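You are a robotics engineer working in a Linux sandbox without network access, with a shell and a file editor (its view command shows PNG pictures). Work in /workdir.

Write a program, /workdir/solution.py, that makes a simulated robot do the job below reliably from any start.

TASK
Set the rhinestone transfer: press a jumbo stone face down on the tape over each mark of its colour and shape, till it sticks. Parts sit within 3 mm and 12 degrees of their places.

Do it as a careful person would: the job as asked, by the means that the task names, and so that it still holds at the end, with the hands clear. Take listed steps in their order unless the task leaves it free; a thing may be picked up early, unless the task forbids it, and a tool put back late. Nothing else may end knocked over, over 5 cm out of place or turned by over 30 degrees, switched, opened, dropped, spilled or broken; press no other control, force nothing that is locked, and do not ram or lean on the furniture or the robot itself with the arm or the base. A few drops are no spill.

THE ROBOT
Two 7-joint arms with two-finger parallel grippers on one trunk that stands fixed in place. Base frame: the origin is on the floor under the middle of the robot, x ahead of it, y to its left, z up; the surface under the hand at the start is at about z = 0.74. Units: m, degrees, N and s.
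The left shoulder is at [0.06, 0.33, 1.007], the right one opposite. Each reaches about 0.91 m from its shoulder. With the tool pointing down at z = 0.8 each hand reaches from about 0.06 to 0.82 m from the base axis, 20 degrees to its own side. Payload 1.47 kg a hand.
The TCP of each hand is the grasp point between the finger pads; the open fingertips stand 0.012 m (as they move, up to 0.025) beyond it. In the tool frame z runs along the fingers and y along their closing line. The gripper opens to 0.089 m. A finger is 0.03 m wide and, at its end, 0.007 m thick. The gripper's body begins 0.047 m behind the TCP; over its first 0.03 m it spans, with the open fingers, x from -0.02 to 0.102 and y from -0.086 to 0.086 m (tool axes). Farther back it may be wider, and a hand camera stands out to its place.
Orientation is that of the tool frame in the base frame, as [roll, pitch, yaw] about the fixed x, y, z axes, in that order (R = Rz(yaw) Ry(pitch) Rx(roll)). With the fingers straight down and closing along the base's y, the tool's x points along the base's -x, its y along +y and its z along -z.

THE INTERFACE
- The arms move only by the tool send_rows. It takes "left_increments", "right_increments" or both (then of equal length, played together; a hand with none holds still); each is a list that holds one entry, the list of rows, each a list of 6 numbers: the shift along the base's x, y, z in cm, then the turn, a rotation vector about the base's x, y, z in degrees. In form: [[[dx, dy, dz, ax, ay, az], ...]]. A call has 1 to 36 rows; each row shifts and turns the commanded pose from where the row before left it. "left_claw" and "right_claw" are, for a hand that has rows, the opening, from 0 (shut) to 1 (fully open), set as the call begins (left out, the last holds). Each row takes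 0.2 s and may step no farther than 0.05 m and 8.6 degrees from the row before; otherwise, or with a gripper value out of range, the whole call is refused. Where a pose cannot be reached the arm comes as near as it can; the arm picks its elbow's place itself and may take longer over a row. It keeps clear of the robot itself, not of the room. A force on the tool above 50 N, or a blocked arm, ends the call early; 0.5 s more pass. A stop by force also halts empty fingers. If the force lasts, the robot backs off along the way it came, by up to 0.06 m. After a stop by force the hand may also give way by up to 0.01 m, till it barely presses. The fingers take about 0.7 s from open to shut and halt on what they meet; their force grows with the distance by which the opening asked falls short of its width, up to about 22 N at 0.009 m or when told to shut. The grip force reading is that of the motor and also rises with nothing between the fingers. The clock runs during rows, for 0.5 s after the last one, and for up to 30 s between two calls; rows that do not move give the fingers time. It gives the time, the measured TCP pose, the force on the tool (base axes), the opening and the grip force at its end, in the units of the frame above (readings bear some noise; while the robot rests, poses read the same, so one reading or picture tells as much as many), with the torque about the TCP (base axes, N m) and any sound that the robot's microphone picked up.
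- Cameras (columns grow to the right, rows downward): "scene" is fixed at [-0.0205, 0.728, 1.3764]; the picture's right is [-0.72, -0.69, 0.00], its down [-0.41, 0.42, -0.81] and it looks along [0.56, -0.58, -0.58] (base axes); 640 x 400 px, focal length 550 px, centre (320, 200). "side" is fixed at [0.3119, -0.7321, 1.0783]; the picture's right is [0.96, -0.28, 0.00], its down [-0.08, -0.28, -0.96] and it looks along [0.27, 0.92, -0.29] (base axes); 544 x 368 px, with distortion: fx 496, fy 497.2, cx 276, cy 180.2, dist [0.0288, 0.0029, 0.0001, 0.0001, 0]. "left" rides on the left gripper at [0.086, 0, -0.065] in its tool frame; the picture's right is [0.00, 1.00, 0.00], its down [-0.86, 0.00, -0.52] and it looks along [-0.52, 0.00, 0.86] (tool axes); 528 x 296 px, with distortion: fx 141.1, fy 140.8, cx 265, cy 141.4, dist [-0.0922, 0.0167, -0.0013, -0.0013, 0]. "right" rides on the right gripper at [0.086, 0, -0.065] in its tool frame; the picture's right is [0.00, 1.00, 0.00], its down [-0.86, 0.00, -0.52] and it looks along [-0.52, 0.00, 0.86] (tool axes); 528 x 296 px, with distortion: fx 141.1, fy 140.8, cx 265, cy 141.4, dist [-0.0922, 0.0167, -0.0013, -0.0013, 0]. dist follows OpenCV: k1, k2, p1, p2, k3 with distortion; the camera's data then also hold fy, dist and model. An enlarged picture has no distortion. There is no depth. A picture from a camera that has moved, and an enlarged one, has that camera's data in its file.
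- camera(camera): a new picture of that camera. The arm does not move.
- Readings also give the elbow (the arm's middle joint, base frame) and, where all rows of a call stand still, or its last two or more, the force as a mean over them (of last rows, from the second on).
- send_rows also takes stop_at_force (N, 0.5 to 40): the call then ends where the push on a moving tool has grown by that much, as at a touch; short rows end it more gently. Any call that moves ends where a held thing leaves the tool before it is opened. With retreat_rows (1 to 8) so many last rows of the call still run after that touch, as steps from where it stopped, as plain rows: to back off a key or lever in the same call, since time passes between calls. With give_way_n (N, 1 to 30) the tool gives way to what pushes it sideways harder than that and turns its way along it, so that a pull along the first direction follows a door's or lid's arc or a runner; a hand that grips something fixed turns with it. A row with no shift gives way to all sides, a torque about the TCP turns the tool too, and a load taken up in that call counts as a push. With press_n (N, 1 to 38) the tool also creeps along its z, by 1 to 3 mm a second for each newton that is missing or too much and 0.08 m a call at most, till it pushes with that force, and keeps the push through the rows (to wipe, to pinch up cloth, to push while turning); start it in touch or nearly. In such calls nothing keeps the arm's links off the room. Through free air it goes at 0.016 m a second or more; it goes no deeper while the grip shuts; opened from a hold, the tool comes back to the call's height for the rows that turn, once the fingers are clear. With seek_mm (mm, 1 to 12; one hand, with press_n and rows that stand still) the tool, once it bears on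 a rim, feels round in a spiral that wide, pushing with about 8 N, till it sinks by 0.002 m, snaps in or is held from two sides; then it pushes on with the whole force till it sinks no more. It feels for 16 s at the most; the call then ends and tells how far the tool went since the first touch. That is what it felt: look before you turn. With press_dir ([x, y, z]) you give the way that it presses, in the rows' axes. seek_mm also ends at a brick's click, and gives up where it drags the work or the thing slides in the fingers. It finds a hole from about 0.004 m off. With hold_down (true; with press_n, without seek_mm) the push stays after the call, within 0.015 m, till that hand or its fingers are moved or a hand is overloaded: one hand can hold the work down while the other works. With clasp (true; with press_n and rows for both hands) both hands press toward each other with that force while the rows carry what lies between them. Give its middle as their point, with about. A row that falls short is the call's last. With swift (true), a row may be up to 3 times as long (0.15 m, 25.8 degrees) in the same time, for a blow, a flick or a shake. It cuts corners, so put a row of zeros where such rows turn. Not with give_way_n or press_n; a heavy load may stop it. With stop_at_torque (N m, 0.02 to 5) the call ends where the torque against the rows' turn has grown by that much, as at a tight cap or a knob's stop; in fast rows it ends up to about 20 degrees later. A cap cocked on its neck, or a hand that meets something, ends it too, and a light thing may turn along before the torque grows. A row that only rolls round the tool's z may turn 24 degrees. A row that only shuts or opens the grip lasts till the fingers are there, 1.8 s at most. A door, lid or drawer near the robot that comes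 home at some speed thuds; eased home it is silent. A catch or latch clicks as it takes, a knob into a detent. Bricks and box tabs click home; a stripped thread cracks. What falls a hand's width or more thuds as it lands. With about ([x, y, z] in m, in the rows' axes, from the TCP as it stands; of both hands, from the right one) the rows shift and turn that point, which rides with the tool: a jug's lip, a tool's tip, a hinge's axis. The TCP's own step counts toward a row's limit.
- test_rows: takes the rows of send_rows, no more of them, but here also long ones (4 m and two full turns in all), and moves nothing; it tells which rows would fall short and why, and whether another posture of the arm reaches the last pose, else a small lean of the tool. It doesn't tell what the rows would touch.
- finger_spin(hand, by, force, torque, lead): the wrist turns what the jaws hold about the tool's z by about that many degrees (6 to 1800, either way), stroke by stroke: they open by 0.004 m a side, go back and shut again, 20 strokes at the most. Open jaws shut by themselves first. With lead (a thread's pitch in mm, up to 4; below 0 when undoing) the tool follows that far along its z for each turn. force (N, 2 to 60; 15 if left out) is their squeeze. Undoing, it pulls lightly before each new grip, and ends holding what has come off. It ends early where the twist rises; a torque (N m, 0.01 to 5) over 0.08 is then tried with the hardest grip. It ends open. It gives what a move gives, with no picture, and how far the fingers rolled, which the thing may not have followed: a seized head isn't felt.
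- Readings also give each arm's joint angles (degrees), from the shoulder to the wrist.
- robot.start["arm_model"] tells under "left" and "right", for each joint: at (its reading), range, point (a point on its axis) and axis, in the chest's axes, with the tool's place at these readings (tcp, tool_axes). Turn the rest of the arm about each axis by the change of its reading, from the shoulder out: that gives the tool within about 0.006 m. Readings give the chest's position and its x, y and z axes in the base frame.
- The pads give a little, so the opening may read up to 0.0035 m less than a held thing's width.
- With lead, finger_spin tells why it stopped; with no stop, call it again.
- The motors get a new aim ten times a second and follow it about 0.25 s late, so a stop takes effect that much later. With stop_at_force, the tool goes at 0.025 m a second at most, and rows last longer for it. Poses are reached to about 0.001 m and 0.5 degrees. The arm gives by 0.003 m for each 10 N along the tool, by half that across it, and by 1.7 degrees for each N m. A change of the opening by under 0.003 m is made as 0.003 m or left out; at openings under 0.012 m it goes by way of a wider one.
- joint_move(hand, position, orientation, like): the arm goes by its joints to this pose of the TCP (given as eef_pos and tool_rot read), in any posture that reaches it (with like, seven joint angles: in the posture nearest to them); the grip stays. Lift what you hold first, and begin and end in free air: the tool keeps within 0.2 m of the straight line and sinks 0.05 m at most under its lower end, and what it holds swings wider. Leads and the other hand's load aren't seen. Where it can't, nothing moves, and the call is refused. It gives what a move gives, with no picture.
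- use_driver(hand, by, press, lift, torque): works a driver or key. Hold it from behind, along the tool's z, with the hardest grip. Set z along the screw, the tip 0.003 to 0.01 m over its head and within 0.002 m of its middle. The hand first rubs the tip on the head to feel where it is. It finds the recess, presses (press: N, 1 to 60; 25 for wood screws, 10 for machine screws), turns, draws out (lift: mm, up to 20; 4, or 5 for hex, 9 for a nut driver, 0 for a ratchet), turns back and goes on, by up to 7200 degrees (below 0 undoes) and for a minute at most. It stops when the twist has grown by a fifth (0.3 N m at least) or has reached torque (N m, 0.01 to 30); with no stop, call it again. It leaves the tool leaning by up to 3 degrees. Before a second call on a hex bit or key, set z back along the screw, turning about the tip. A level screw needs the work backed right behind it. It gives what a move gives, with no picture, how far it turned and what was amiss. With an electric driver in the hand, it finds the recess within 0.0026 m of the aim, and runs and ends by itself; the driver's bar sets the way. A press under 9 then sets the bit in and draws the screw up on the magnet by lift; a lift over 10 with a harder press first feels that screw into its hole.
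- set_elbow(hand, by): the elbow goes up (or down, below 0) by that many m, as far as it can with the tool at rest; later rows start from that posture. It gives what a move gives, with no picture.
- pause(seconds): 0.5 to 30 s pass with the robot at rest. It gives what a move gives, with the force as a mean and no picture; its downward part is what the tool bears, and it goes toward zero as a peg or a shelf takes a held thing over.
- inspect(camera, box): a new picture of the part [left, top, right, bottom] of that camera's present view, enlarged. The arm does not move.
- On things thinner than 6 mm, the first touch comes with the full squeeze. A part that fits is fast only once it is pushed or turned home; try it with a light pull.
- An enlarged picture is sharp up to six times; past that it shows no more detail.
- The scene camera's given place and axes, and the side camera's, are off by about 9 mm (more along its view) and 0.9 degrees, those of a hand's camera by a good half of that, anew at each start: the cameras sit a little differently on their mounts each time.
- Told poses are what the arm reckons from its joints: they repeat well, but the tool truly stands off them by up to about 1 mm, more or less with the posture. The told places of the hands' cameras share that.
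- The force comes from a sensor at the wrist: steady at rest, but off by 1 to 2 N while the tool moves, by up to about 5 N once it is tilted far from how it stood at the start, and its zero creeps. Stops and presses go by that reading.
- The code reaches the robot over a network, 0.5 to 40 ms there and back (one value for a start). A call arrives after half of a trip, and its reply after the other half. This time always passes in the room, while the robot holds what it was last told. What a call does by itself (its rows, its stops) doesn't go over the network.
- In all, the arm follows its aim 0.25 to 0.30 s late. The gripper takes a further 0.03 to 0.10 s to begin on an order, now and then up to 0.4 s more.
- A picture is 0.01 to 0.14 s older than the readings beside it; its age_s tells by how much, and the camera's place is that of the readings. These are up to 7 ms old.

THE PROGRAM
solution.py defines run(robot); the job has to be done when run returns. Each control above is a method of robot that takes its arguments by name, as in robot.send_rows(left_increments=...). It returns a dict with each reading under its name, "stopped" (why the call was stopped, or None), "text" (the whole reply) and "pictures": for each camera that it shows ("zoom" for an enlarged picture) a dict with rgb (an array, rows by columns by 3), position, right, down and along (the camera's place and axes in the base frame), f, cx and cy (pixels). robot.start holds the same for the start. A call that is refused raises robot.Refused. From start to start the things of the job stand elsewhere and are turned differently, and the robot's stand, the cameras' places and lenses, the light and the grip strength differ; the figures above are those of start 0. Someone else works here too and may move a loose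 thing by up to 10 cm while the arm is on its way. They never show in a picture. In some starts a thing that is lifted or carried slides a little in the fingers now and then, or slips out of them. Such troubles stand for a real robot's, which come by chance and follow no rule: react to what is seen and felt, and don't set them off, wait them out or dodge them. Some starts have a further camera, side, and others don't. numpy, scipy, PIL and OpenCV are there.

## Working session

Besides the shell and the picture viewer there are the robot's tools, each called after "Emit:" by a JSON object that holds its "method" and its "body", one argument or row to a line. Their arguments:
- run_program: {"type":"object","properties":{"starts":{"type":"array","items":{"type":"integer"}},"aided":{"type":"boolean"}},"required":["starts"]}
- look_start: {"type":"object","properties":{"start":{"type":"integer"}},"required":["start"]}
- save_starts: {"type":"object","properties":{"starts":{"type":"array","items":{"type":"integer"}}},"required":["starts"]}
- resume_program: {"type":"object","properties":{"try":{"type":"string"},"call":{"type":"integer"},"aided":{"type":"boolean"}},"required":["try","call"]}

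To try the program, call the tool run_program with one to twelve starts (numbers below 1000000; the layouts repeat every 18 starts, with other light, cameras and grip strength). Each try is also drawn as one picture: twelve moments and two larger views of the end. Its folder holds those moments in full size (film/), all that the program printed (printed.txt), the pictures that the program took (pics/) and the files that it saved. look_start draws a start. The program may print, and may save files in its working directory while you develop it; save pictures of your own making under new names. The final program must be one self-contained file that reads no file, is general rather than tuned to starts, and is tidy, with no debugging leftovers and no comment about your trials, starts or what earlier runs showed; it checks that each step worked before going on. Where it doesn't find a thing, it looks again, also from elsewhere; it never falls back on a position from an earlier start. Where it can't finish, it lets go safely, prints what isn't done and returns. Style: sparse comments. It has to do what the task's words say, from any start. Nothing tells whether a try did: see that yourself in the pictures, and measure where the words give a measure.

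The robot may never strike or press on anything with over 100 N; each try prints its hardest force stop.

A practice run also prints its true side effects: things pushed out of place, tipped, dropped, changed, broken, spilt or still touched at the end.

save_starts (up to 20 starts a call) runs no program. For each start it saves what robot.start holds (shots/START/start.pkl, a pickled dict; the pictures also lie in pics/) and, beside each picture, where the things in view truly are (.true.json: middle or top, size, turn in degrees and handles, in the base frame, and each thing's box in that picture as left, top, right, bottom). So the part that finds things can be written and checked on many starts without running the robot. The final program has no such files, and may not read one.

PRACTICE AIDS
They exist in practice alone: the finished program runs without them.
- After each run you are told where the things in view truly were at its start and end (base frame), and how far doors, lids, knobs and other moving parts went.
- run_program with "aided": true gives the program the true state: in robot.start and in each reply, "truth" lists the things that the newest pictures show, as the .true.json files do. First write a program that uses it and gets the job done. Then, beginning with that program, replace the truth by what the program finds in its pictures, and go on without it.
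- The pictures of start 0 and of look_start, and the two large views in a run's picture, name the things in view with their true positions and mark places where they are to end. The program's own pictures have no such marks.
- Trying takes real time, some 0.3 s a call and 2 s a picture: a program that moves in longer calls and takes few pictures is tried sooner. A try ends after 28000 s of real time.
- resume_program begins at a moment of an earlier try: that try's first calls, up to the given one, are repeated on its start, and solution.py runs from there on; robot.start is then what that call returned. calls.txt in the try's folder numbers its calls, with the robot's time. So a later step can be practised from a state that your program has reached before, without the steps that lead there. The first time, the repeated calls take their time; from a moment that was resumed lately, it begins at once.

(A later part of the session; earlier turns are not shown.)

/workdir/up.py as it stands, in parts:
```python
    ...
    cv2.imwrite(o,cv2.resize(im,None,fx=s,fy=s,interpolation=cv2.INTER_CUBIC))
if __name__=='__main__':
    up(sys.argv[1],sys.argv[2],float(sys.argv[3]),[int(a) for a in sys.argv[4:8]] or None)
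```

View /workdir/runs/002_start0/film.png

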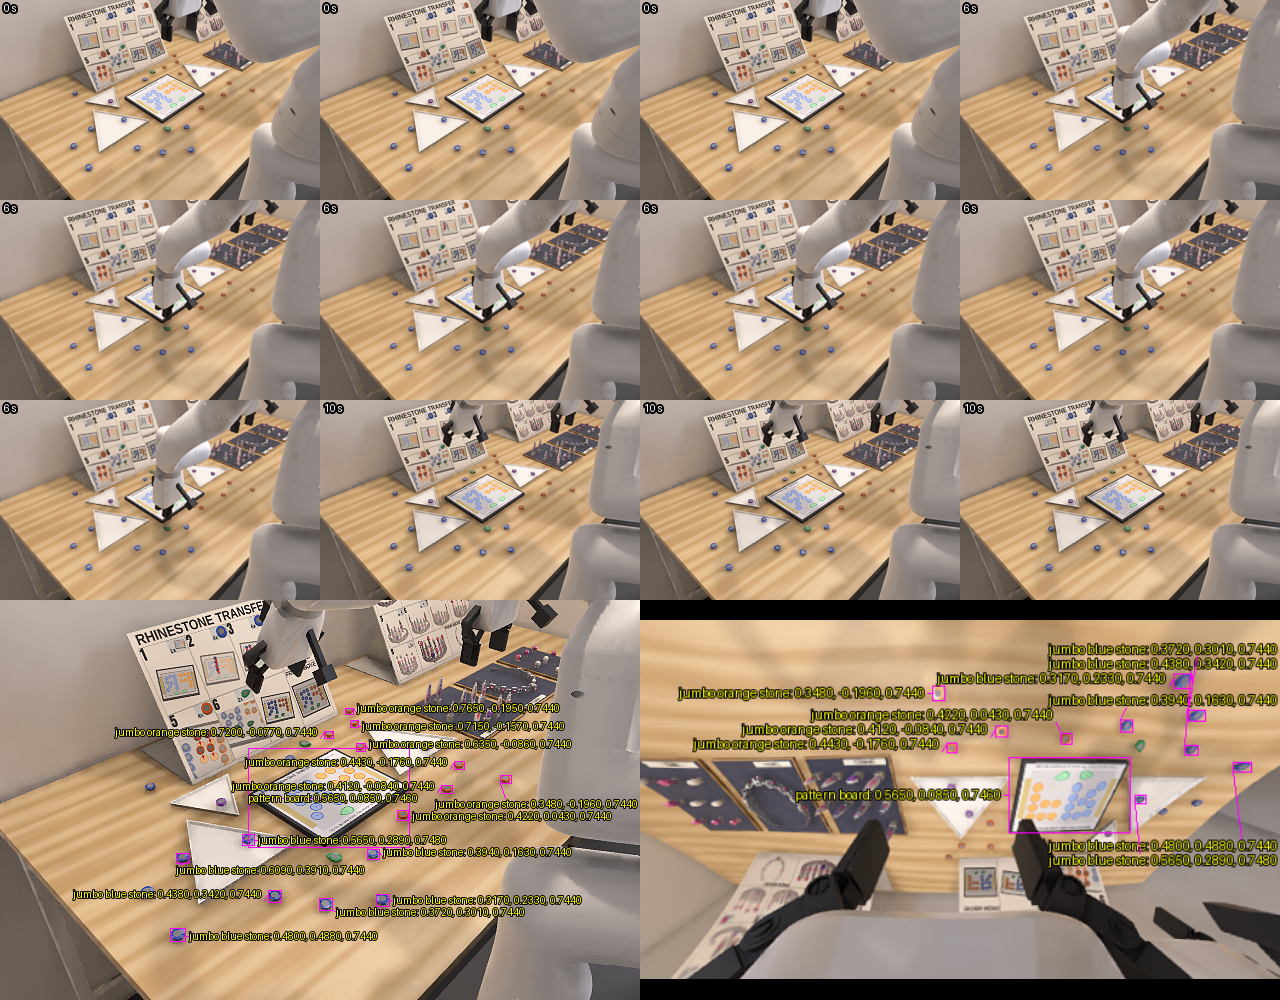

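```bash
cd /workdir; cat > mont.py <<'E'
import sys,cv2,numpy as np,os
def mont(files,out,cols=2,s=1.0,label=True):
    ims=[]
    for f in files:
        im=cv2.imread(f) if isinstance(f,str) else f
        im=cv2.resize(im,None,fx=s,fy=s,interpolation=cv2.INTER_CUBIC)
        if label and isinstance(f,str): cv2.putText(im,os.path.basename(f)[:-4],(3,14),0,0.5,(0,0,255),1)
        ims.append(im)
    h=max(i.shape[0] for i in ims); w=max(i.shape[1] for i in ims)
    rows=(len(ims)+cols-1)//cols
    M=np.zeros((rows*h,cols*w,3),np.uint8)
    for k,i in enumerate(ims): M[k//cols*h:k//cols*h+i.shape[0],k%cols*w:k%cols*w+i.shape[1]]=i
    cv2.imwrite(out,M)
if __name__=='__main__':
    mont(sys.argv[4:],sys.argv[1],int(sys.argv[2]),float(sys.argv[3]))
E
P=runs/002_start0/pics; python3 mont.py v/a.png 2 1.4 $P/001_zoom.png $P/002_zoom.png $P/003_zoom.png $P/010_zoom.png $P/015_zoom.png $P/019_zoom.png;  python3 mont.py v/b.png 2 1.6 $P/005_left.png $P/006_zoom.png $P/008_left.png $P/009_zoom.png $P/013_left.png $P/014_zoom.png
```

```text
(no output)
```

View /workdir/v/a.png

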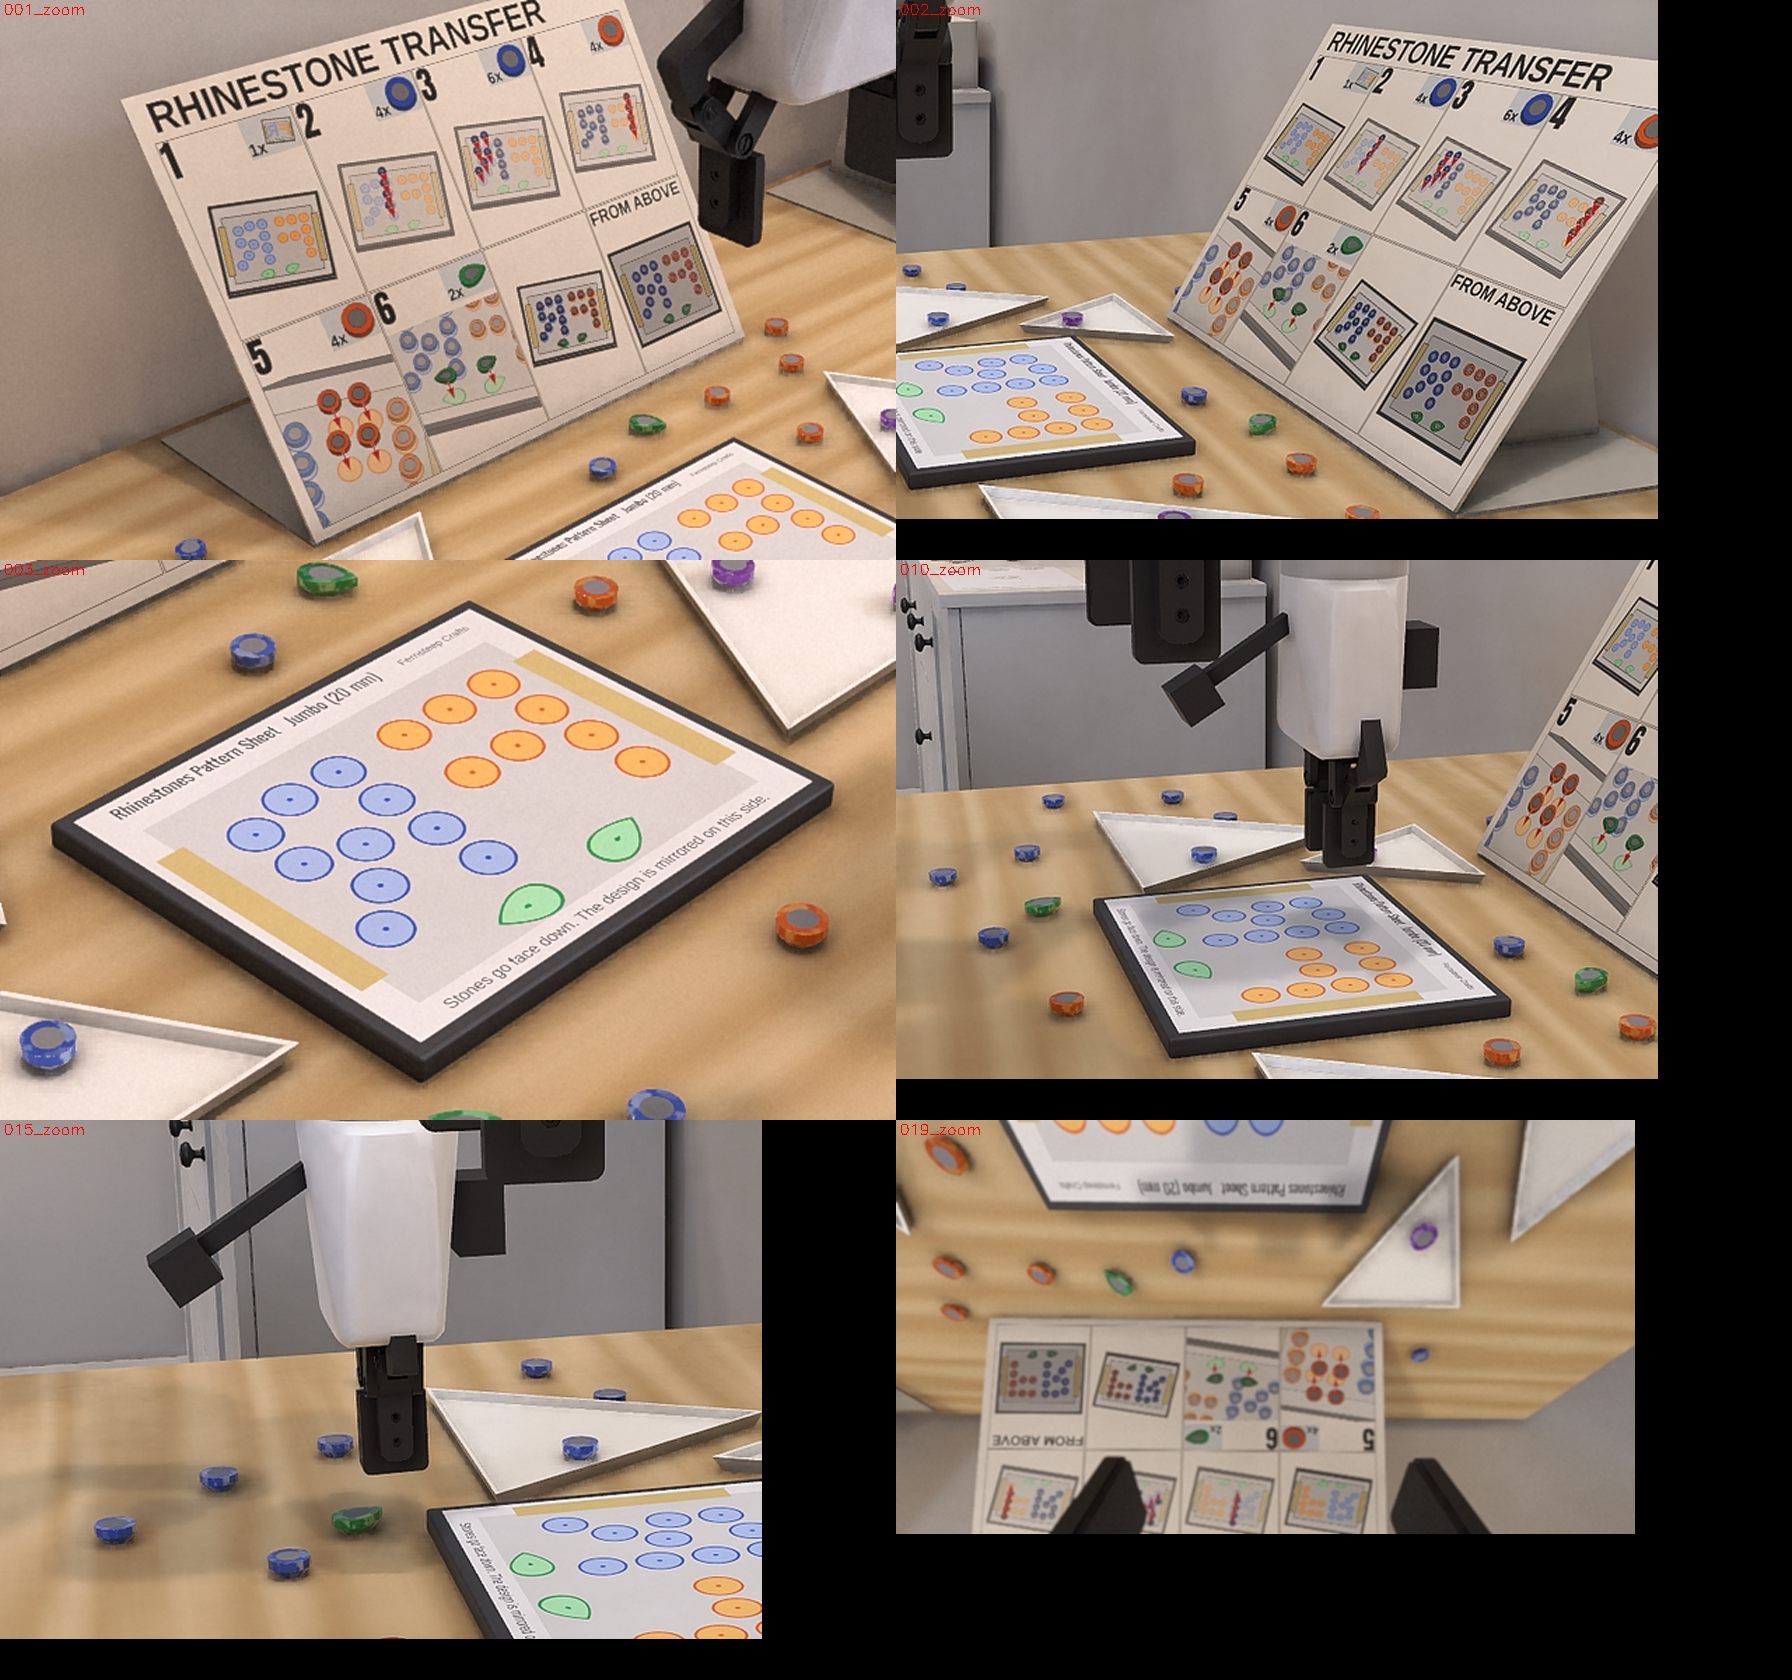

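View /workdir/v/b.png

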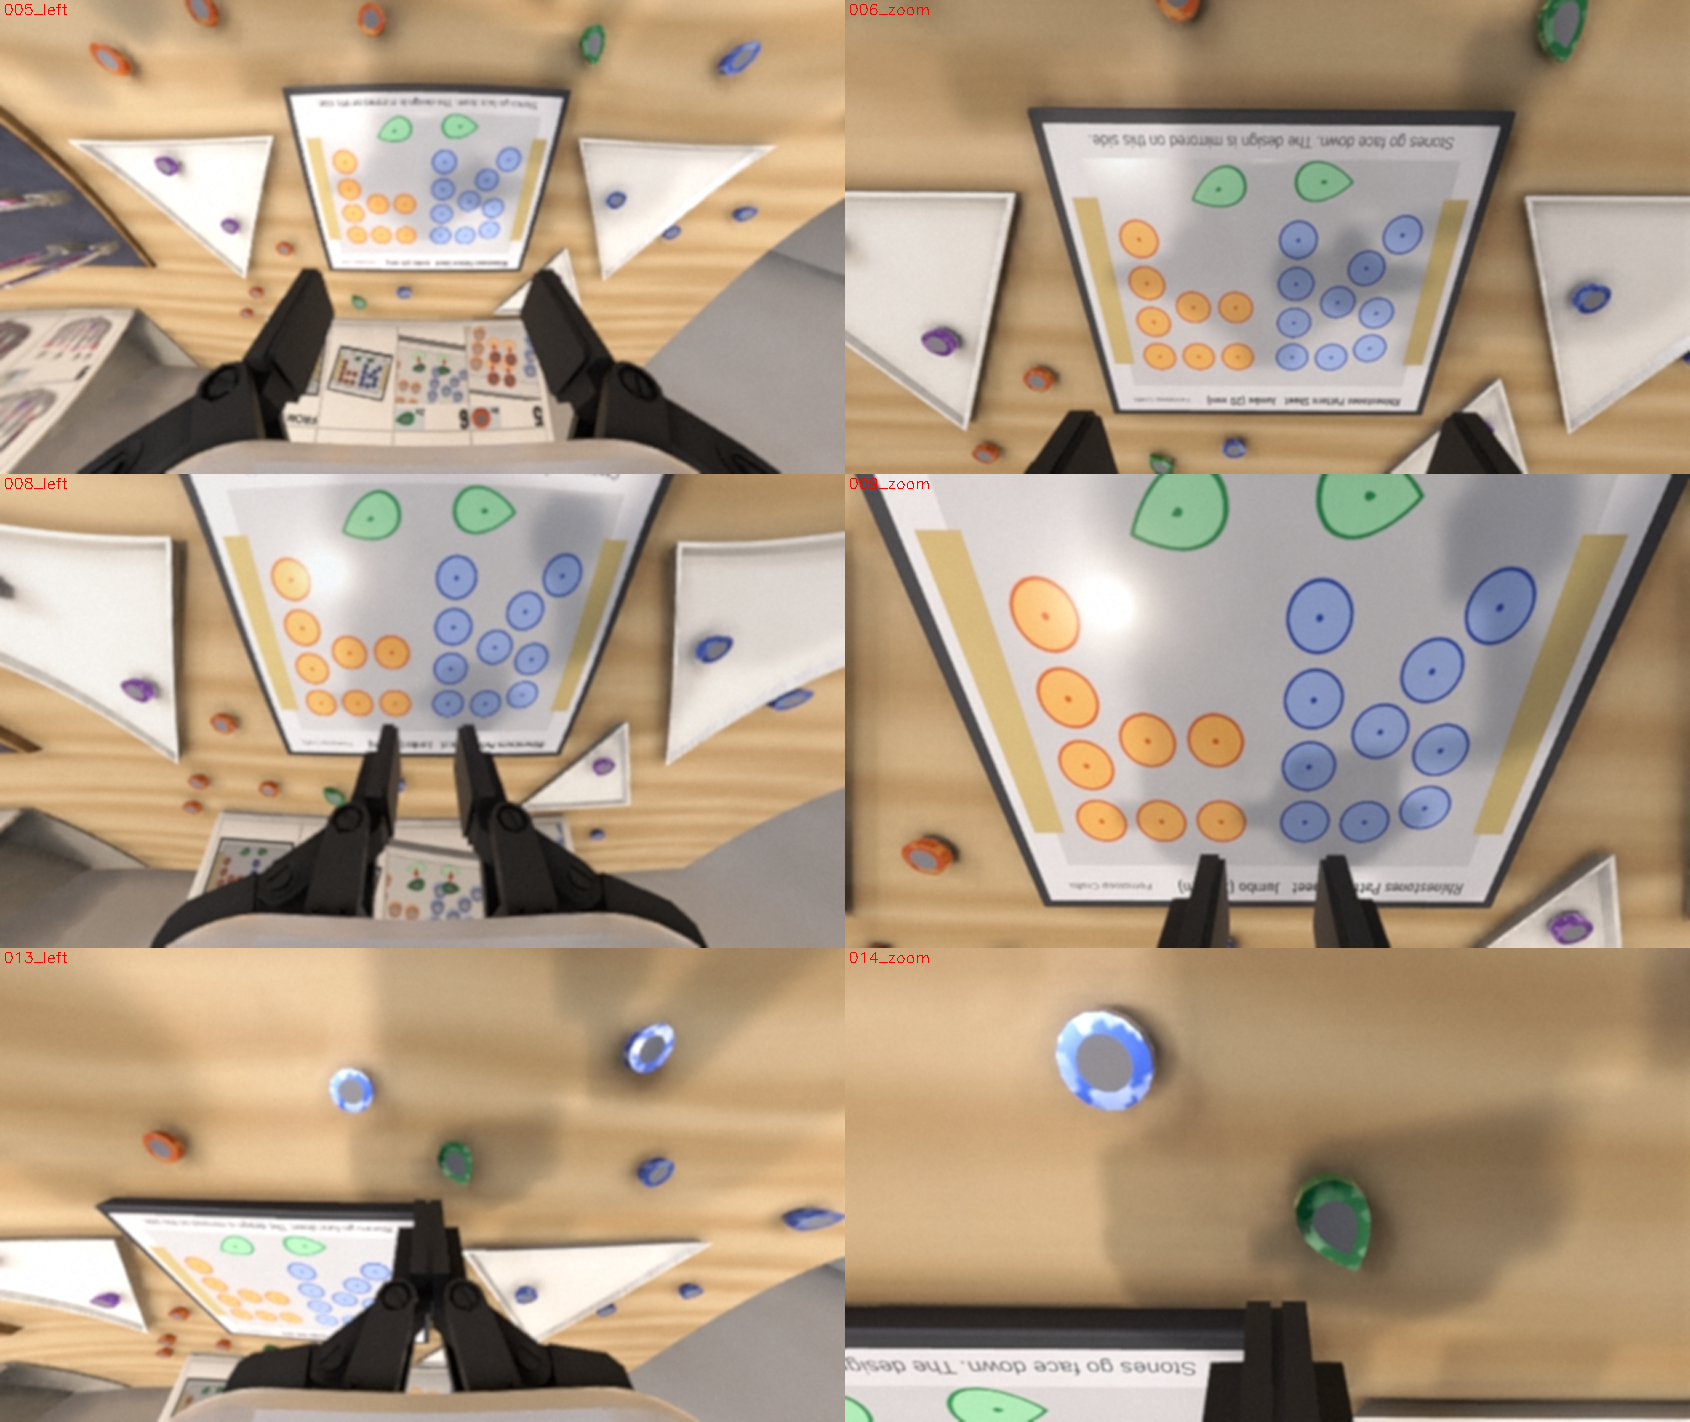

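```bash
cd /workdir; python3 - <<'E'
import json,pickle,numpy as np
for s in range(18):
    st=pickle.load(open(f'shots/{s}/start.pkl','rb'))
    seen={}
    for c in ('scene','side','left','right'):
        t=json.load(open(f'/workdir/shots/{s}/pics/000_{c}.true.json'))
        for th in t['things']: seen[(th['name'],tuple(th['centre']))]=th
    am=st['arm_model']
    sh={h:np.array(am[h]['point'][0]) for h in ('left','right')}
    print(s,st['chest position'],sh['left'],sh['right'],st['left_eef_pos'],st['right_eef_pos'],[(c,st['pictures'][c]['f'],st['pictures'][c]['rgb'].shape[:2]) for c in ('left','right')])
    out=[]
    for k,th in seen.items():
        if 'board' in k[0]: continue
        p=np.array(k[1]); d={h:np.hypot(*(p-sh[h])[:2]) for h in sh}
        out.append((k[0][6],min(d.values()),d['left'],d['right'],p,th['tilt']))
    print('     ',' '.join(f"{o[0]}{o[2]:.2f}/{o[3]:.2f}"+('' if o[5]==0 else f'T{o[5]}')+('' if o[4][2]==0.744 else f'z{o[4][2]}') for o in out))
    P=np.array([o[4] for o in out]); print('     ',P.min(0),P.max(0))
E
python3 - <<'E'
import pickle
for s in (1,2,3):
    st=pickle.load(open(f'/workdir/shots/{s}/start.pkl','rb'))
    for c in ('left','right'):
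        print({a:b for a,b in st['pictures'][c].items() if a!='rgb'})
E
```

```text
0 [0.0001, 0.0001, 1.007] [0.06 0.33 0.  ] [ 0.06 -0.33  0.  ] [0.4177, 0.1997, 1.086] [0.4319, -0.166, 0.9975] [('left', 141.1, (296, 528)), ('right', 141.1, (296, 528))]
      o0.46/0.52 o0.88/0.72 o0.71/0.62 o0.78/0.71 o0.60/0.32 o0.54/0.43 o0.82/0.68 o0.63/0.41 b0.55/0.91 b0.27/0.62 b0.37/0.60 b0.38/0.77 b0.45/0.92 b0.31/0.70 b0.51/0.80z0.748
      [ 0.317 -0.196  0.744] [0.765 0.488 0.748]
1 [-0.0, 0.0, 1.007] [0.06 0.33 0.  ] [ 0.06 -0.33  0.  ] [0.4418, 0.137, 1.0246] [0.4053, -0.2235, 1.0657] [('left', 141.1, (296, 528)), ('right', 141.1, (296, 528))]
      o0.53/0.47 o0.79/0.59 o0.88/0.69 o0.98/0.65 o0.61/0.33 o0.84/0.68 o0.70/0.36 o0.97/0.69 b0.41/0.57 b0.48/0.83 b0.58/0.86 b0.43/0.79 b0.34/0.55 b0.44/0.63 b0.46/0.75T4z0.749
      [ 0.345 -0.41   0.744] [0.752 0.345 0.749]
2 [-0.0001, -0.0001, 1.0069] [0.06 0.33 0.  ] [ 0.06 -0.33  0.  ] [0.4266, 0.1795, 1.0621] [0.4368, -0.1548, 1.0096] [('left', 141.1, (296, 528)), ('right', 141.1, (296, 528))]
      o0.76/0.69 o0.83/0.68 o0.86/0.68 o0.80/0.58 o0.94/0.61 o0.70/0.34 o0.95/0.66 o0.58/0.40 b0.58/0.69 b0.52/0.65z0.748 b0.49/0.78 b0.52/0.83 b0.63/0.88 b0.55/0.43 b0.46/0.41
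      [ 0.347 -0.393  0.744] [0.726 0.316 0.748]
3 [0.0001, -0.0001, 1.0068] [0.06 0.33 0.  ] [ 0.06 -0.33  0.  ] [0.4299, 0.1712, 1.0411] [0.4385, -0.1457, 1.0317] [('left', 141.1, (296, 528)), ('right', 141.1, (296, 528))]
      o0.47/0.52 o0.80/0.71 o0.52/0.36 o0.55/0.41 o0.87/0.58 o0.83/0.70 o0.86/0.53 o0.93/0.66 b0.60/0.91 b0.78/0.94 b0.41/0.70 b0.43/0.48 b0.72/0.72 b0.49/0.71z0.748 b0.74/0.77
      [ 0.34  -0.348  0.744] [0.834 0.353 0.748]
4 [-0.0001, 0.0002, 1.0069] [0.06 0.33 0.  ] [ 0.06 -0.33  0.  ] [0.4455, 0.1251, 1.0513] [0.5493, -0.3507, 1.0239] [('left', 141.1, (296, 528)), ('right', 141.1, (296, 528))]
      o0.89/0.68 o0.96/0.64 o0.92/0.67 o0.94/0.52 o0.79/0.47z0.748 o0.83/0.56 o0.64/0.29 o0.86/0.39 b0.51/0.69z0.748 b0.47/0.51 b0.80/0.71 b0.78/0.72 b0.75/0.89 b0.50/0.66z0.748 b0.42/0.53
      [ 0.339 -0.465  0.744] [0.796 0.178 0.748]
5 [0.0001, -0.0, 1.007] [0.06 0.33 0.  ] [ 0.06 -0.33  0.  ] [0.4471, 0.1217, 1.0055] [0.442, -0.2172, 1.0571] [('left', 141.1, (296, 528)), ('right', 141.1, (296, 528))]
      o0.79/0.67 o0.56/0.41 o0.85/0.53z0.748 o0.48/0.48 o0.86/0.66 o0.96/0.61 o0.78/0.37 o0.59/0.32 b0.30/0.56 b0.38/0.71 b0.49/0.71z0.748 b0.74/0.72 b0.44/0.72 b0.38/0.51 b0.78/0.72
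      [ 0.317 -0.411  0.744] [0.729 0.278 0.748]
6 [-0.0001, -0.0, 1.007] [0.06 0.33 0.  ] [ 0.06 -0.33  0.  ] [0.3797, 0.2643, 1.0746] [0.4521, -0.1008, 1.0129] [('left', 141.1, (296, 528)), ('right', 141.1, (296, 528))]
      o0.74/0.71 o0.91/0.67 o0.51/0.39 o0.70/0.74 o0.82/0.69 o0.70/0.41 o0.61/0.35 o0.86/0.59 b0.51/0.76z0.748 b0.51/0.86 b0.73/0.96 b0.36/0.72 b0.52/0.46 b0.78/0.98 b0.46/0.78T1z0.749
      [ 0.363 -0.293  0.744] [0.838 0.359 0.749]
7 [0.0001, 0.0002, 1.007] [0.06 0.33 0.  ] [ 0.06 -0.33  0.  ] [0.4327, 0.1648, 1.0581] [0.4176, -0.2003, 1.0474] [('left', 141.1, (296, 528)), ('right', 141.1, (296, 528))]
      o0.81/0.70 o0.64/0.45 o0.96/0.67 o0.60/0.33 o0.75/0.62 o0.83/0.57z0.748 o0.77/0.59 o0.89/0.66 b0.41/0.55 b0.53/0.87 b0.47/0.87 b0.34/0.54 b0.68/0.70 b0.48/0.71z0.748 b0.78/0.71
      [ 0.339 -0.358  0.744] [0.728 0.405 0.748]
8 [-0.0, -0.0, 1.0071] [0.06 0.33 0.  ] [ 0.06 -0.33  0.  ] [0.463, 0.2695, 1.036] [0.4406, -0.1415, 1.0053] [('left', 141.1, (296, 528)), ('right', 141.1, (296, 528))]
      o0.73/0.72 o0.85/0.57 o0.82/0.68 o0.56/0.40 o0.63/0.42 o0.50/0.44 o0.62/0.33 o0.67/0.51z0.748 b0.32/0.52 b0.40/0.82 b0.63/0.91 b0.33/0.60 b0.53/0.73 b0.42/0.60 b0.35/0.56
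      [ 0.302 -0.306  0.744] [0.716 0.383 0.748]
9 [-0.0001, 0.0, 1.007] [0.06 0.33 0.  ] [ 0.06 -0.33  0.  ] [0.4285, 0.1752, 1.0402] [0.4427, -0.1357, 1.0361] [('left', 141.1, (296, 528)), ('right', 141.1, (296, 528))]
      o0.56/0.43 o0.78/0.40 o0.78/0.34 o0.55/0.39 o0.77/0.71 o0.63/0.36 o0.77/0.49z0.748 o0.60/0.32 b0.46/0.77 b0.44/0.72 b0.54/0.84 b0.30/0.62 b0.54/0.77T6z0.749 b0.36/0.69 b0.46/0.57
      [ 0.346 -0.376  0.744] [0.723 0.318 0.749]
10 [-0.0, -0.0001, 1.007] [0.06 0.33 0.  ] [ 0.06 -0.33  0.  ] [0.4167, 0.2001, 1.0812] [0.4969, -0.173, 0.9803] [('left', 141.1, (296, 528)), ('right', 141.1, (296, 528))]
      o0.87/0.58 o0.84/0.51 o0.57/0.41 o0.91/0.69 o0.60/0.38 o0.83/0.69 o0.71/0.40 o0.81/0.37 b0.50/0.79z0.748 b0.38/0.66 b0.79/0.72 b0.56/0.70 b0.73/0.73 b0.56/0.85 b0.35/0.72
      [ 0.401 -0.387  0.744] [0.745 0.312 0.748]
11 [-0.0001, -0.0001, 1.0071] [0.06 0.33 0.  ] [ 0.06 -0.33  0.  ] [0.4077, 0.2195, 1.0756] [0.491, -0.1032, 1.05] [('left', 141.1, (296, 528)), ('right', 141.1, (296, 528))]
      o0.68/0.73 o0.68/0.62 o0.61/0.44 o0.73/0.77 o0.85/0.67 o0.87/0.59 o0.82/0.70 o0.82/0.57 b0.46/0.67 b0.63/0.73 b0.48/0.72z0.748 b0.71/0.70 b0.42/0.75 b0.38/0.83 b0.68/0.94
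      [ 0.43  -0.312  0.744] [0.735 0.412 0.748]
12 [0.0001, -0.0001, 1.007] [0.06 0.33 0.  ] [ 0.06 -0.33  0.  ] [0.4449, 0.1275, 1.0298] [0.4371, -0.2485, 0.9978] [('left', 141.1, (296, 528)), ('right', 141.1, (296, 528))]
      o0.86/0.68 o0.91/0.67 o0.90/0.51 o0.75/0.71 o0.98/0.70 o0.80/0.67 o0.82/0.60 o0.72/0.36 b0.57/0.88 b0.56/0.75z0.748 b0.48/0.47 b0.74/0.87 b0.42/0.78 b0.43/0.44 b0.41/0.68
      [ 0.34  -0.41   0.744] [0.78  0.341 0.748]
13 [-0.0001, -0.0, 1.0071] [0.06 0.33 0.  ] [ 0.06 -0.33  0.  ] [0.3699, 0.1288, 1.0765] [0.4241, -0.1846, 1.0473] [('left', 141.1, (296, 528)), ('right', 141.1, (296, 528))]
      o0.52/0.55 o0.85/0.51 o0.94/0.78 o0.67/0.40 o0.68/0.48 o0.78/0.58z0.748 o0.83/0.66 o0.76/0.50 b0.78/1.02 b0.66/0.99 b0.36/0.66 b0.62/0.80z0.748 b0.45/0.66 b0.49/0.85 b0.50/0.82
      [ 0.404 -0.348  0.744] [0.84  0.407 0.748]
14 [-0.0001, 0.0001, 1.0071] [0.06 0.33 0.  ] [ 0.06 -0.33  0.  ] [0.4416, 0.1387, 0.9882] [0.4196, -0.1949, 1.0118] [('left', 141.1, (296, 528)), ('right', 141.1, (296, 528))]
      o0.93/0.66 o0.85/0.51z0.748 o0.85/0.67 o0.71/0.39 o0.77/0.69 o0.88/0.64 o0.74/0.71 o0.99/0.69 b0.44/0.46 b0.56/0.65 b0.42/0.52 b0.55/0.72z0.748 b0.33/0.57 b0.46/0.64 b0.69/0.87
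      [ 0.347 -0.382  0.744] [0.748 0.209 0.748]
15 [0.0001, -0.0, 1.0069] [0.06 0.33 0.  ] [ 0.06 -0.33  0.  ] [0.46, 0.1767, 0.9917] [0.4466, -0.1209, 1.0185] [('left', 141.1, (296, 528)), ('right', 141.1, (296, 528))]
      o0.89/0.68 o0.46/0.46 o0.58/0.33 o0.65/0.38 o0.77/0.67 o0.87/0.53 o0.82/0.68 o0.50/0.43 b0.61/0.88 b0.50/0.71z0.748 b0.48/0.86 b0.75/0.70 b0.66/0.93 b0.71/0.75 b0.48/0.52
      [ 0.354 -0.357  0.744] [0.734 0.386 0.748]
16 [0.0001, -0.0001, 1.0071] [0.06 0.33 0.  ] [ 0.06 -0.33  0.  ] [0.3733, 0.1178, 1.0667] [0.4769, -0.2393, 1.0113] [('left', 141.1, (296, 528)), ('right', 141.1, (296, 528))]
      o0.85/0.72 o0.80/0.38 o0.85/0.66 o0.75/0.46 o0.95/0.72 o0.90/0.73 o0.97/0.68 o0.94/0.59 b0.57/0.70z0.748 b0.57/0.74z0.748 b0.50/0.54 b0.38/0.69 b0.45/0.60 b0.73/0.91 b0.55/0.86
      [ 0.43  -0.401  0.744] [0.782 0.327 0.748]
17 [-0.0001, -0.0001, 1.007] [0.06 0.33 0.  ] [ 0.06 -0.33  0.  ] [0.4212, 0.3309, 1.0112] [0.4591, -0.0592, 1.0412] [('left', 141.1, (296, 528)), ('right', 141.1, (296, 528))]
      o0.67/0.51z0.748 o0.53/0.44 o0.58/0.37 o0.52/0.36 o0.80/0.57 o0.75/0.75 o0.74/0.52z0.748 o0.57/0.32 b0.25/0.71 b0.67/0.77 b0.67/1.00 b0.31/0.71 b0.36/0.62 b0.71/0.76 b0.32/0.76
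      [ 0.309 -0.243  0.744] [0.737 0.428 0.748]
{'position': array([0.3553, 0.1372, 1.0893]), 'right': array([-2.0e-04,  1.0e+00,  2.6e-03]), 'down': array([ 0.8571, -0.0012,  0.5153]), 'along': array([ 0.5153,  0.0023, -0.857 ]), 'f': 141.1, 'cx': 265.0, 'cy': 141.4, 'fy': 140.8, 'dist': array([-0.0922,  0.0167, -0.0013, -0.0013,  0.    ]), 'model': 'radial', 'age_s': 0.096}
{'position': array([ 0.3197, -0.2238,  1.1304]), 'right': array([0.0015, 1.    , 0.001 ]), 'down': array([ 0.8552, -0.0018,  0.5183]), 'along': array([ 0.5183,  0.    , -0.8552]), 'f': 141.1, 'cx': 265.0, 'cy': 141.4, 'fy': 140.8, 'dist': array([-0.0922,  0.0167, -0.0013, -0.0013,  0.    ]), 'model': 'radial', 'age_s': 0.086}
{'position': array([0.3403, 0.1792, 1.127 ]), 'right': array([-0.e+00,  1.e+00,  4.e-04]), 'down': array([ 8.559e-01, -1.000e-04,  5.170e-01]), 'along': array([ 5.170e-01,  4.000e-04, -8.559e-01]), 'f': 141.1, 'cx': 265.0, 'cy': 141.4, 'fy': 140.8, 'dist': array([-0.0922,  0.0167, -0.0013, -0.0013,  0.    ]), 'model': 'radial', 'age_s': 0.108}
{'position': array([ 0.3504, -0.1535,  1.0738]), 'right': array([ 8.e-04,  1.e+00, -9.e-04]), 'down': array([ 8.553e-01, -2.000e-04,  5.182e-01]), 'along': array([ 0.5182, -0.0011, -0.8553]), 'f': 141.1, 'cx': 265.0, 'cy': 141.4, 'fy': 140.8, 'dist': array([-0.0922,  0.0167, -0.0013, -0.0013,  0.    ]), 'model': 'radial', 'age_s': 0.12}
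{'position': array([0.3438, 0.1715, 1.1058]), 'right': array([0.0013, 1.    , 0.0011]), 'down': array([ 0.8565, -0.0016,  0.5161]), 'along': array([ 5.161e-01,  3.000e-04, -8.565e-01]), 'f': 141.1, 'cx': 265.0, 'cy': 141.4, 'fy': 140.8, 'dist': array([-0.0922,  0.0167, -0.0013, -0.0013,  0.    ]), 'model': 'radial', 'age_s': 0.04}
{'position': array([ 0.3519, -0.1454,  1.0964]), 'right': array([ 8.0e-04,  1.0e+00, -1.4e-03]), 'down': array([8.563e-01, 1.000e-04, 5.166e-01]), 'along': array([ 0.5166, -0.0016, -0.8563]), 'f': 141.1, 'cx': 265.0, 'cy': 141.4, 'fy': 140.8, 'dist': array([-0.0922,  0.0167, -0.0013, -0.0013,  0.    ]), 'model': 'radial', 'age_s': 0.02}
```

```bash
cd /workdir; cat > t1.py <<'E'
import json,cv2,numpy as np,pickle
def load(p):
    d=json.load(open(p+'.json')); d['rgb']=cv2.imread(p+'.png'); return d
def proj(c,P):
    R=np.array([c['right'],c['down'],c['along']]); q=(P-np.array(c['position']))@R.T
    x,y=q[...,0]/q[...,2],q[...,1]/q[...,2]
    if 'dist' in c:
        k1,k2,p1,p2,k3=c['dist']; r2=x*x+y*y; s=1+k1*r2+k2*r2*r2+k3*r2**3
        x,y=x*s+2*p1*x*y+p2*(r2+2*x*x),y*s+p1*(r2+2*y*y)+2*p2*x*y
    return np.stack([c['f']*x+c['cx'],c.get('fy',c['f'])*y+c['cy']],-1)
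def top(c,ctr,half,z,res):
    n=int(2*half/res); g=(np.arange(n)-n/2+.5)*res
    X,Y=np.meshgrid(ctr[0]-g,ctr[1]-g,indexing='ij')
    uv=proj(c,np.stack([X,Y,np.full_like(X,z)],-1)).astype(np.float32)-.5
    return cv2.remap(c['rgb'],uv[...,0],uv[...,1],cv2.INTER_CUBIC)
if __name__=='__main__':
    P='runs/002_start0/pics/'
    a=top(load(P+'003_zoom'),(0.565,0.085),0.15,0.752,0.0003333)
    b=top(load(P+'006_zoom'),(0.565,0.085),0.15,0.752,0.0003333)
    cv2.imwrite('v/a.png',np.hstack([a,b]))
    am=pickle.load(open('shots/0/start.pkl','rb'))['arm_model']['left']
    p=np.array(am['point']); print(np.linalg.norm(p[3]-p[0]),np.linalg.norm(p[4]-p[3]),p[6]-p[5],np.array(am['tcp'])-p[5])
E
python3 t1.py
```

```text
0.2976770229628078 0.351204228334455 [ 0.0638 -0.0413 -0.097 ] [ 0.0638 -0.0412 -0.2468]
```

View /workdir/v/a.png

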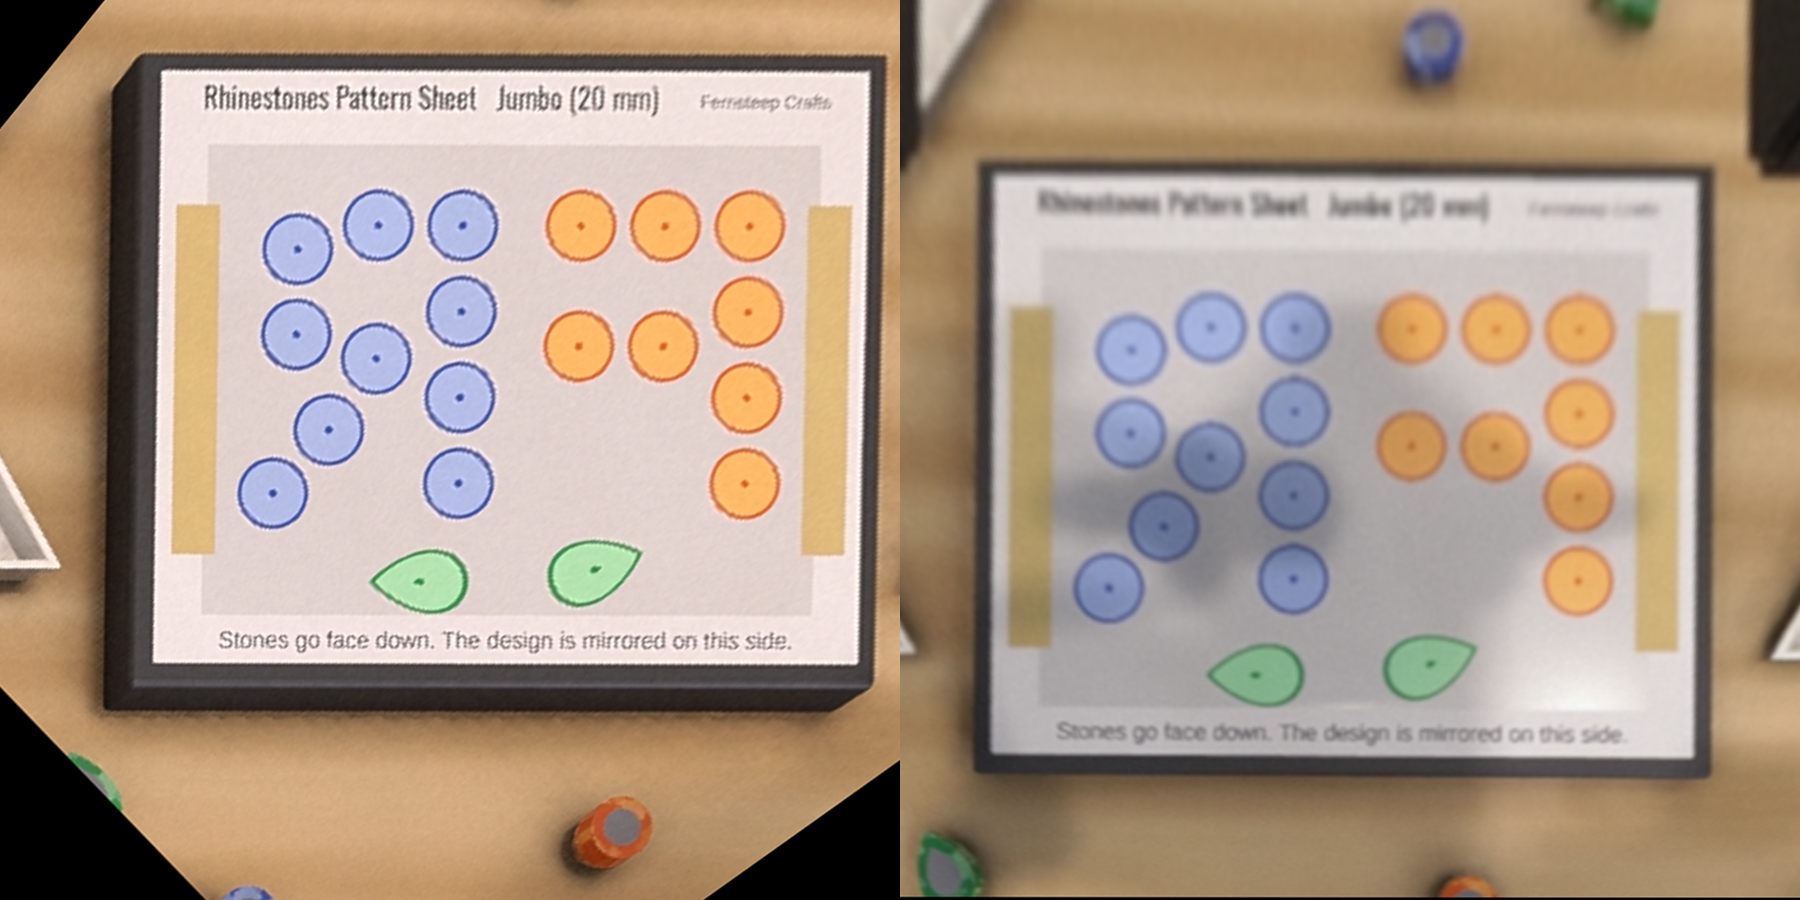

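```bash
cd /workdir; cat > exlib.py <<'E'
import numpy as np, time, pickle
from scipy.spatial.transform import Rotation as Rot
DOWN = Rot.from_euler('xyz', [180, 0, 180], degrees=True)
def ori(yaw, lean=0):
    return Rot.from_euler('z', yaw, degrees=True)*Rot.from_euler('y', -lean, degrees=True)*DOWN
class X:
    def __init__(s, robot):
        s.r = robot; s.last = robot.start
    def pos(s, h): return np.array(s.last[h+'_eef_pos'])
    def show(s, h, tag=''):
        l = s.last
        extra = [t for t in l['text'].split('\n') if not t.startswith(('left', 'right', 'chest', 't:'))]
        print(tag, l['t'], l[h+'_eef_pos'], l[h+'_tool_rot'], 'F', l[h+'_wrist_force'], 'T', l[h+'_ft_torque'], 'op', l[h+'_opening'], l[h+'_gripper_force'], l[h+'_joint angles'], l['stopped'], extra)
    def go(s, h, p, R=None, claw=None, tag='', step=0.04, still=0, **kw):
        p0 = s.pos(h); R0 = Rot.from_euler('xyz', s.last[h+'_tool_rot'], degrees=True)
        rv = (R*R0.inv()).as_rotvec(degrees=True) if R is not None else np.zeros(3)
        d = np.array(p)-p0
        n = int(max(1, np.ceil(np.linalg.norm(d)/step), np.ceil(np.linalg.norm(rv)/8)))
        s.rows(h, [list(map(float, np.r_[d*100/n, rv/n]))]*n+[[0]*6]*still, claw, tag, **kw)
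    def rows(s, h, rows, claw=None, tag='', **kw):
        kw[h+'_increments'] = [rows]
        if claw is not None: kw[h+'_claw'] = claw
        s.last = s.r.send_rows(**kw); s.show(h, tag)
    def zoom(s, cam, P, half):
        c = s.r.start['pictures'][cam] if cam in ('scene', 'side') else s.r.camera(camera=cam)['pictures'][cam]
        q = np.array([c['right'], c['down'], c['along']])@(np.array(P)-c['position'])
        u, v, r = c['f']*q[0]/q[2]+c['cx'], c['f']*q[1]/q[2]+c['cy'], c['f']*half/q[2]
        H, W = c['rgb'].shape[:2]
        box = [int(max(0, u-r*W/H)), int(max(0, v-r)), int(min(W, u+r*W/H)), int(min(H, v+r))]
        return s.r.inspect(camera=cam, box=box)
    def truth(s, P, cam='scene'):
        t = s.r.camera(camera=cam)['truth']
        print('TRUTH', [(a['name'], a['centre'], a['yaw'], a['tilt'], a['foot_top_z'], [k for k in a if k not in ('name','centre','yaw','tilt','foot_top_z','size','box')]) for a in t if np.linalg.norm(np.array(a['centre'][:2])-P[:2]) < 0.06])
E
cat exlib.py > solution.py; cat >> solution.py <<'E'
def run(robot):
    x = X(robot); h = 'left'
    x.go('right', [0.35, -0.40, 1.0], ori(-20))
    R = ori(20)
    x.go(h, [0.44, 0.26, 0.80], R, 0.0)
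    for op in (0, 0.02, 0.03):
        x.go(h, [0.44, 0.26, 0.775], R, op/0.0887, still=3)
        x.rows(h, [[0,0,-0.1,0,0,0]]*20, tag=f'touch{op}', stop_at_force=2)
        x.rows(h, [[0]*6]*3, tag='rest')
        x.zoom('side', [0.44, 0.26, 0.75], 0.05)
    zt = x.pos(h)[2]
    S = np.array([0.394, 0.163])
    x.go(h, [0.44, 0.26, 0.80], R)
    x.go(h, [*S, 0.80], R, 0.032/0.0887)
    x.go(h, [*S, zt+0.003], R, tag='down', still=1)
    x.zoom('side', [*S, 0.75], 0.04)
    x.rows(h, [[0]*6]*4, 0.0, tag='grip')
    x.zoom('side', [*S, 0.75], 0.04)
    x.go(h, [*S, 0.81], R, tag='lift')
    x.zoom('side', [*S, 0.80], 0.04)
    x.zoom(h, [*S, 0.785], 0.03)
    M = np.array([0.528, 0.1017])
    x.go(h, [*M, 0.81], R)
    x.go(h, [*M, zt+0.003+0.012+0.005], R, still=1)
    x.zoom(h, [*M, 0.755], 0.05)
    x.truth(M)
    x.rows(h, [[0,0,-0.05,0,0,0]]*20, tag='touch', stop_at_force=1.0)
    x.rows(h, [[0]*6]*3, tag='rest')
    x.truth(M)
    for F in (2, 4, 7, 10, 15, 20, 28):
        x.rows(h, [[0]*6]*5, tag=f'press{F}', press_n=F)
        x.rows(h, [[0]*6]*3, tag='rest')
        x.truth(M)
        x.rows(h, [[0,0,0.03,0,0,0]]*(10+F), tag='pull', stop_at_force=2.0)
        x.rows(h, [[0]*6]*3, tag='rest')
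        x.truth(M)
        x.zoom('side', [*M, 0.76], 0.04)
E
```

```text
(no output)
```

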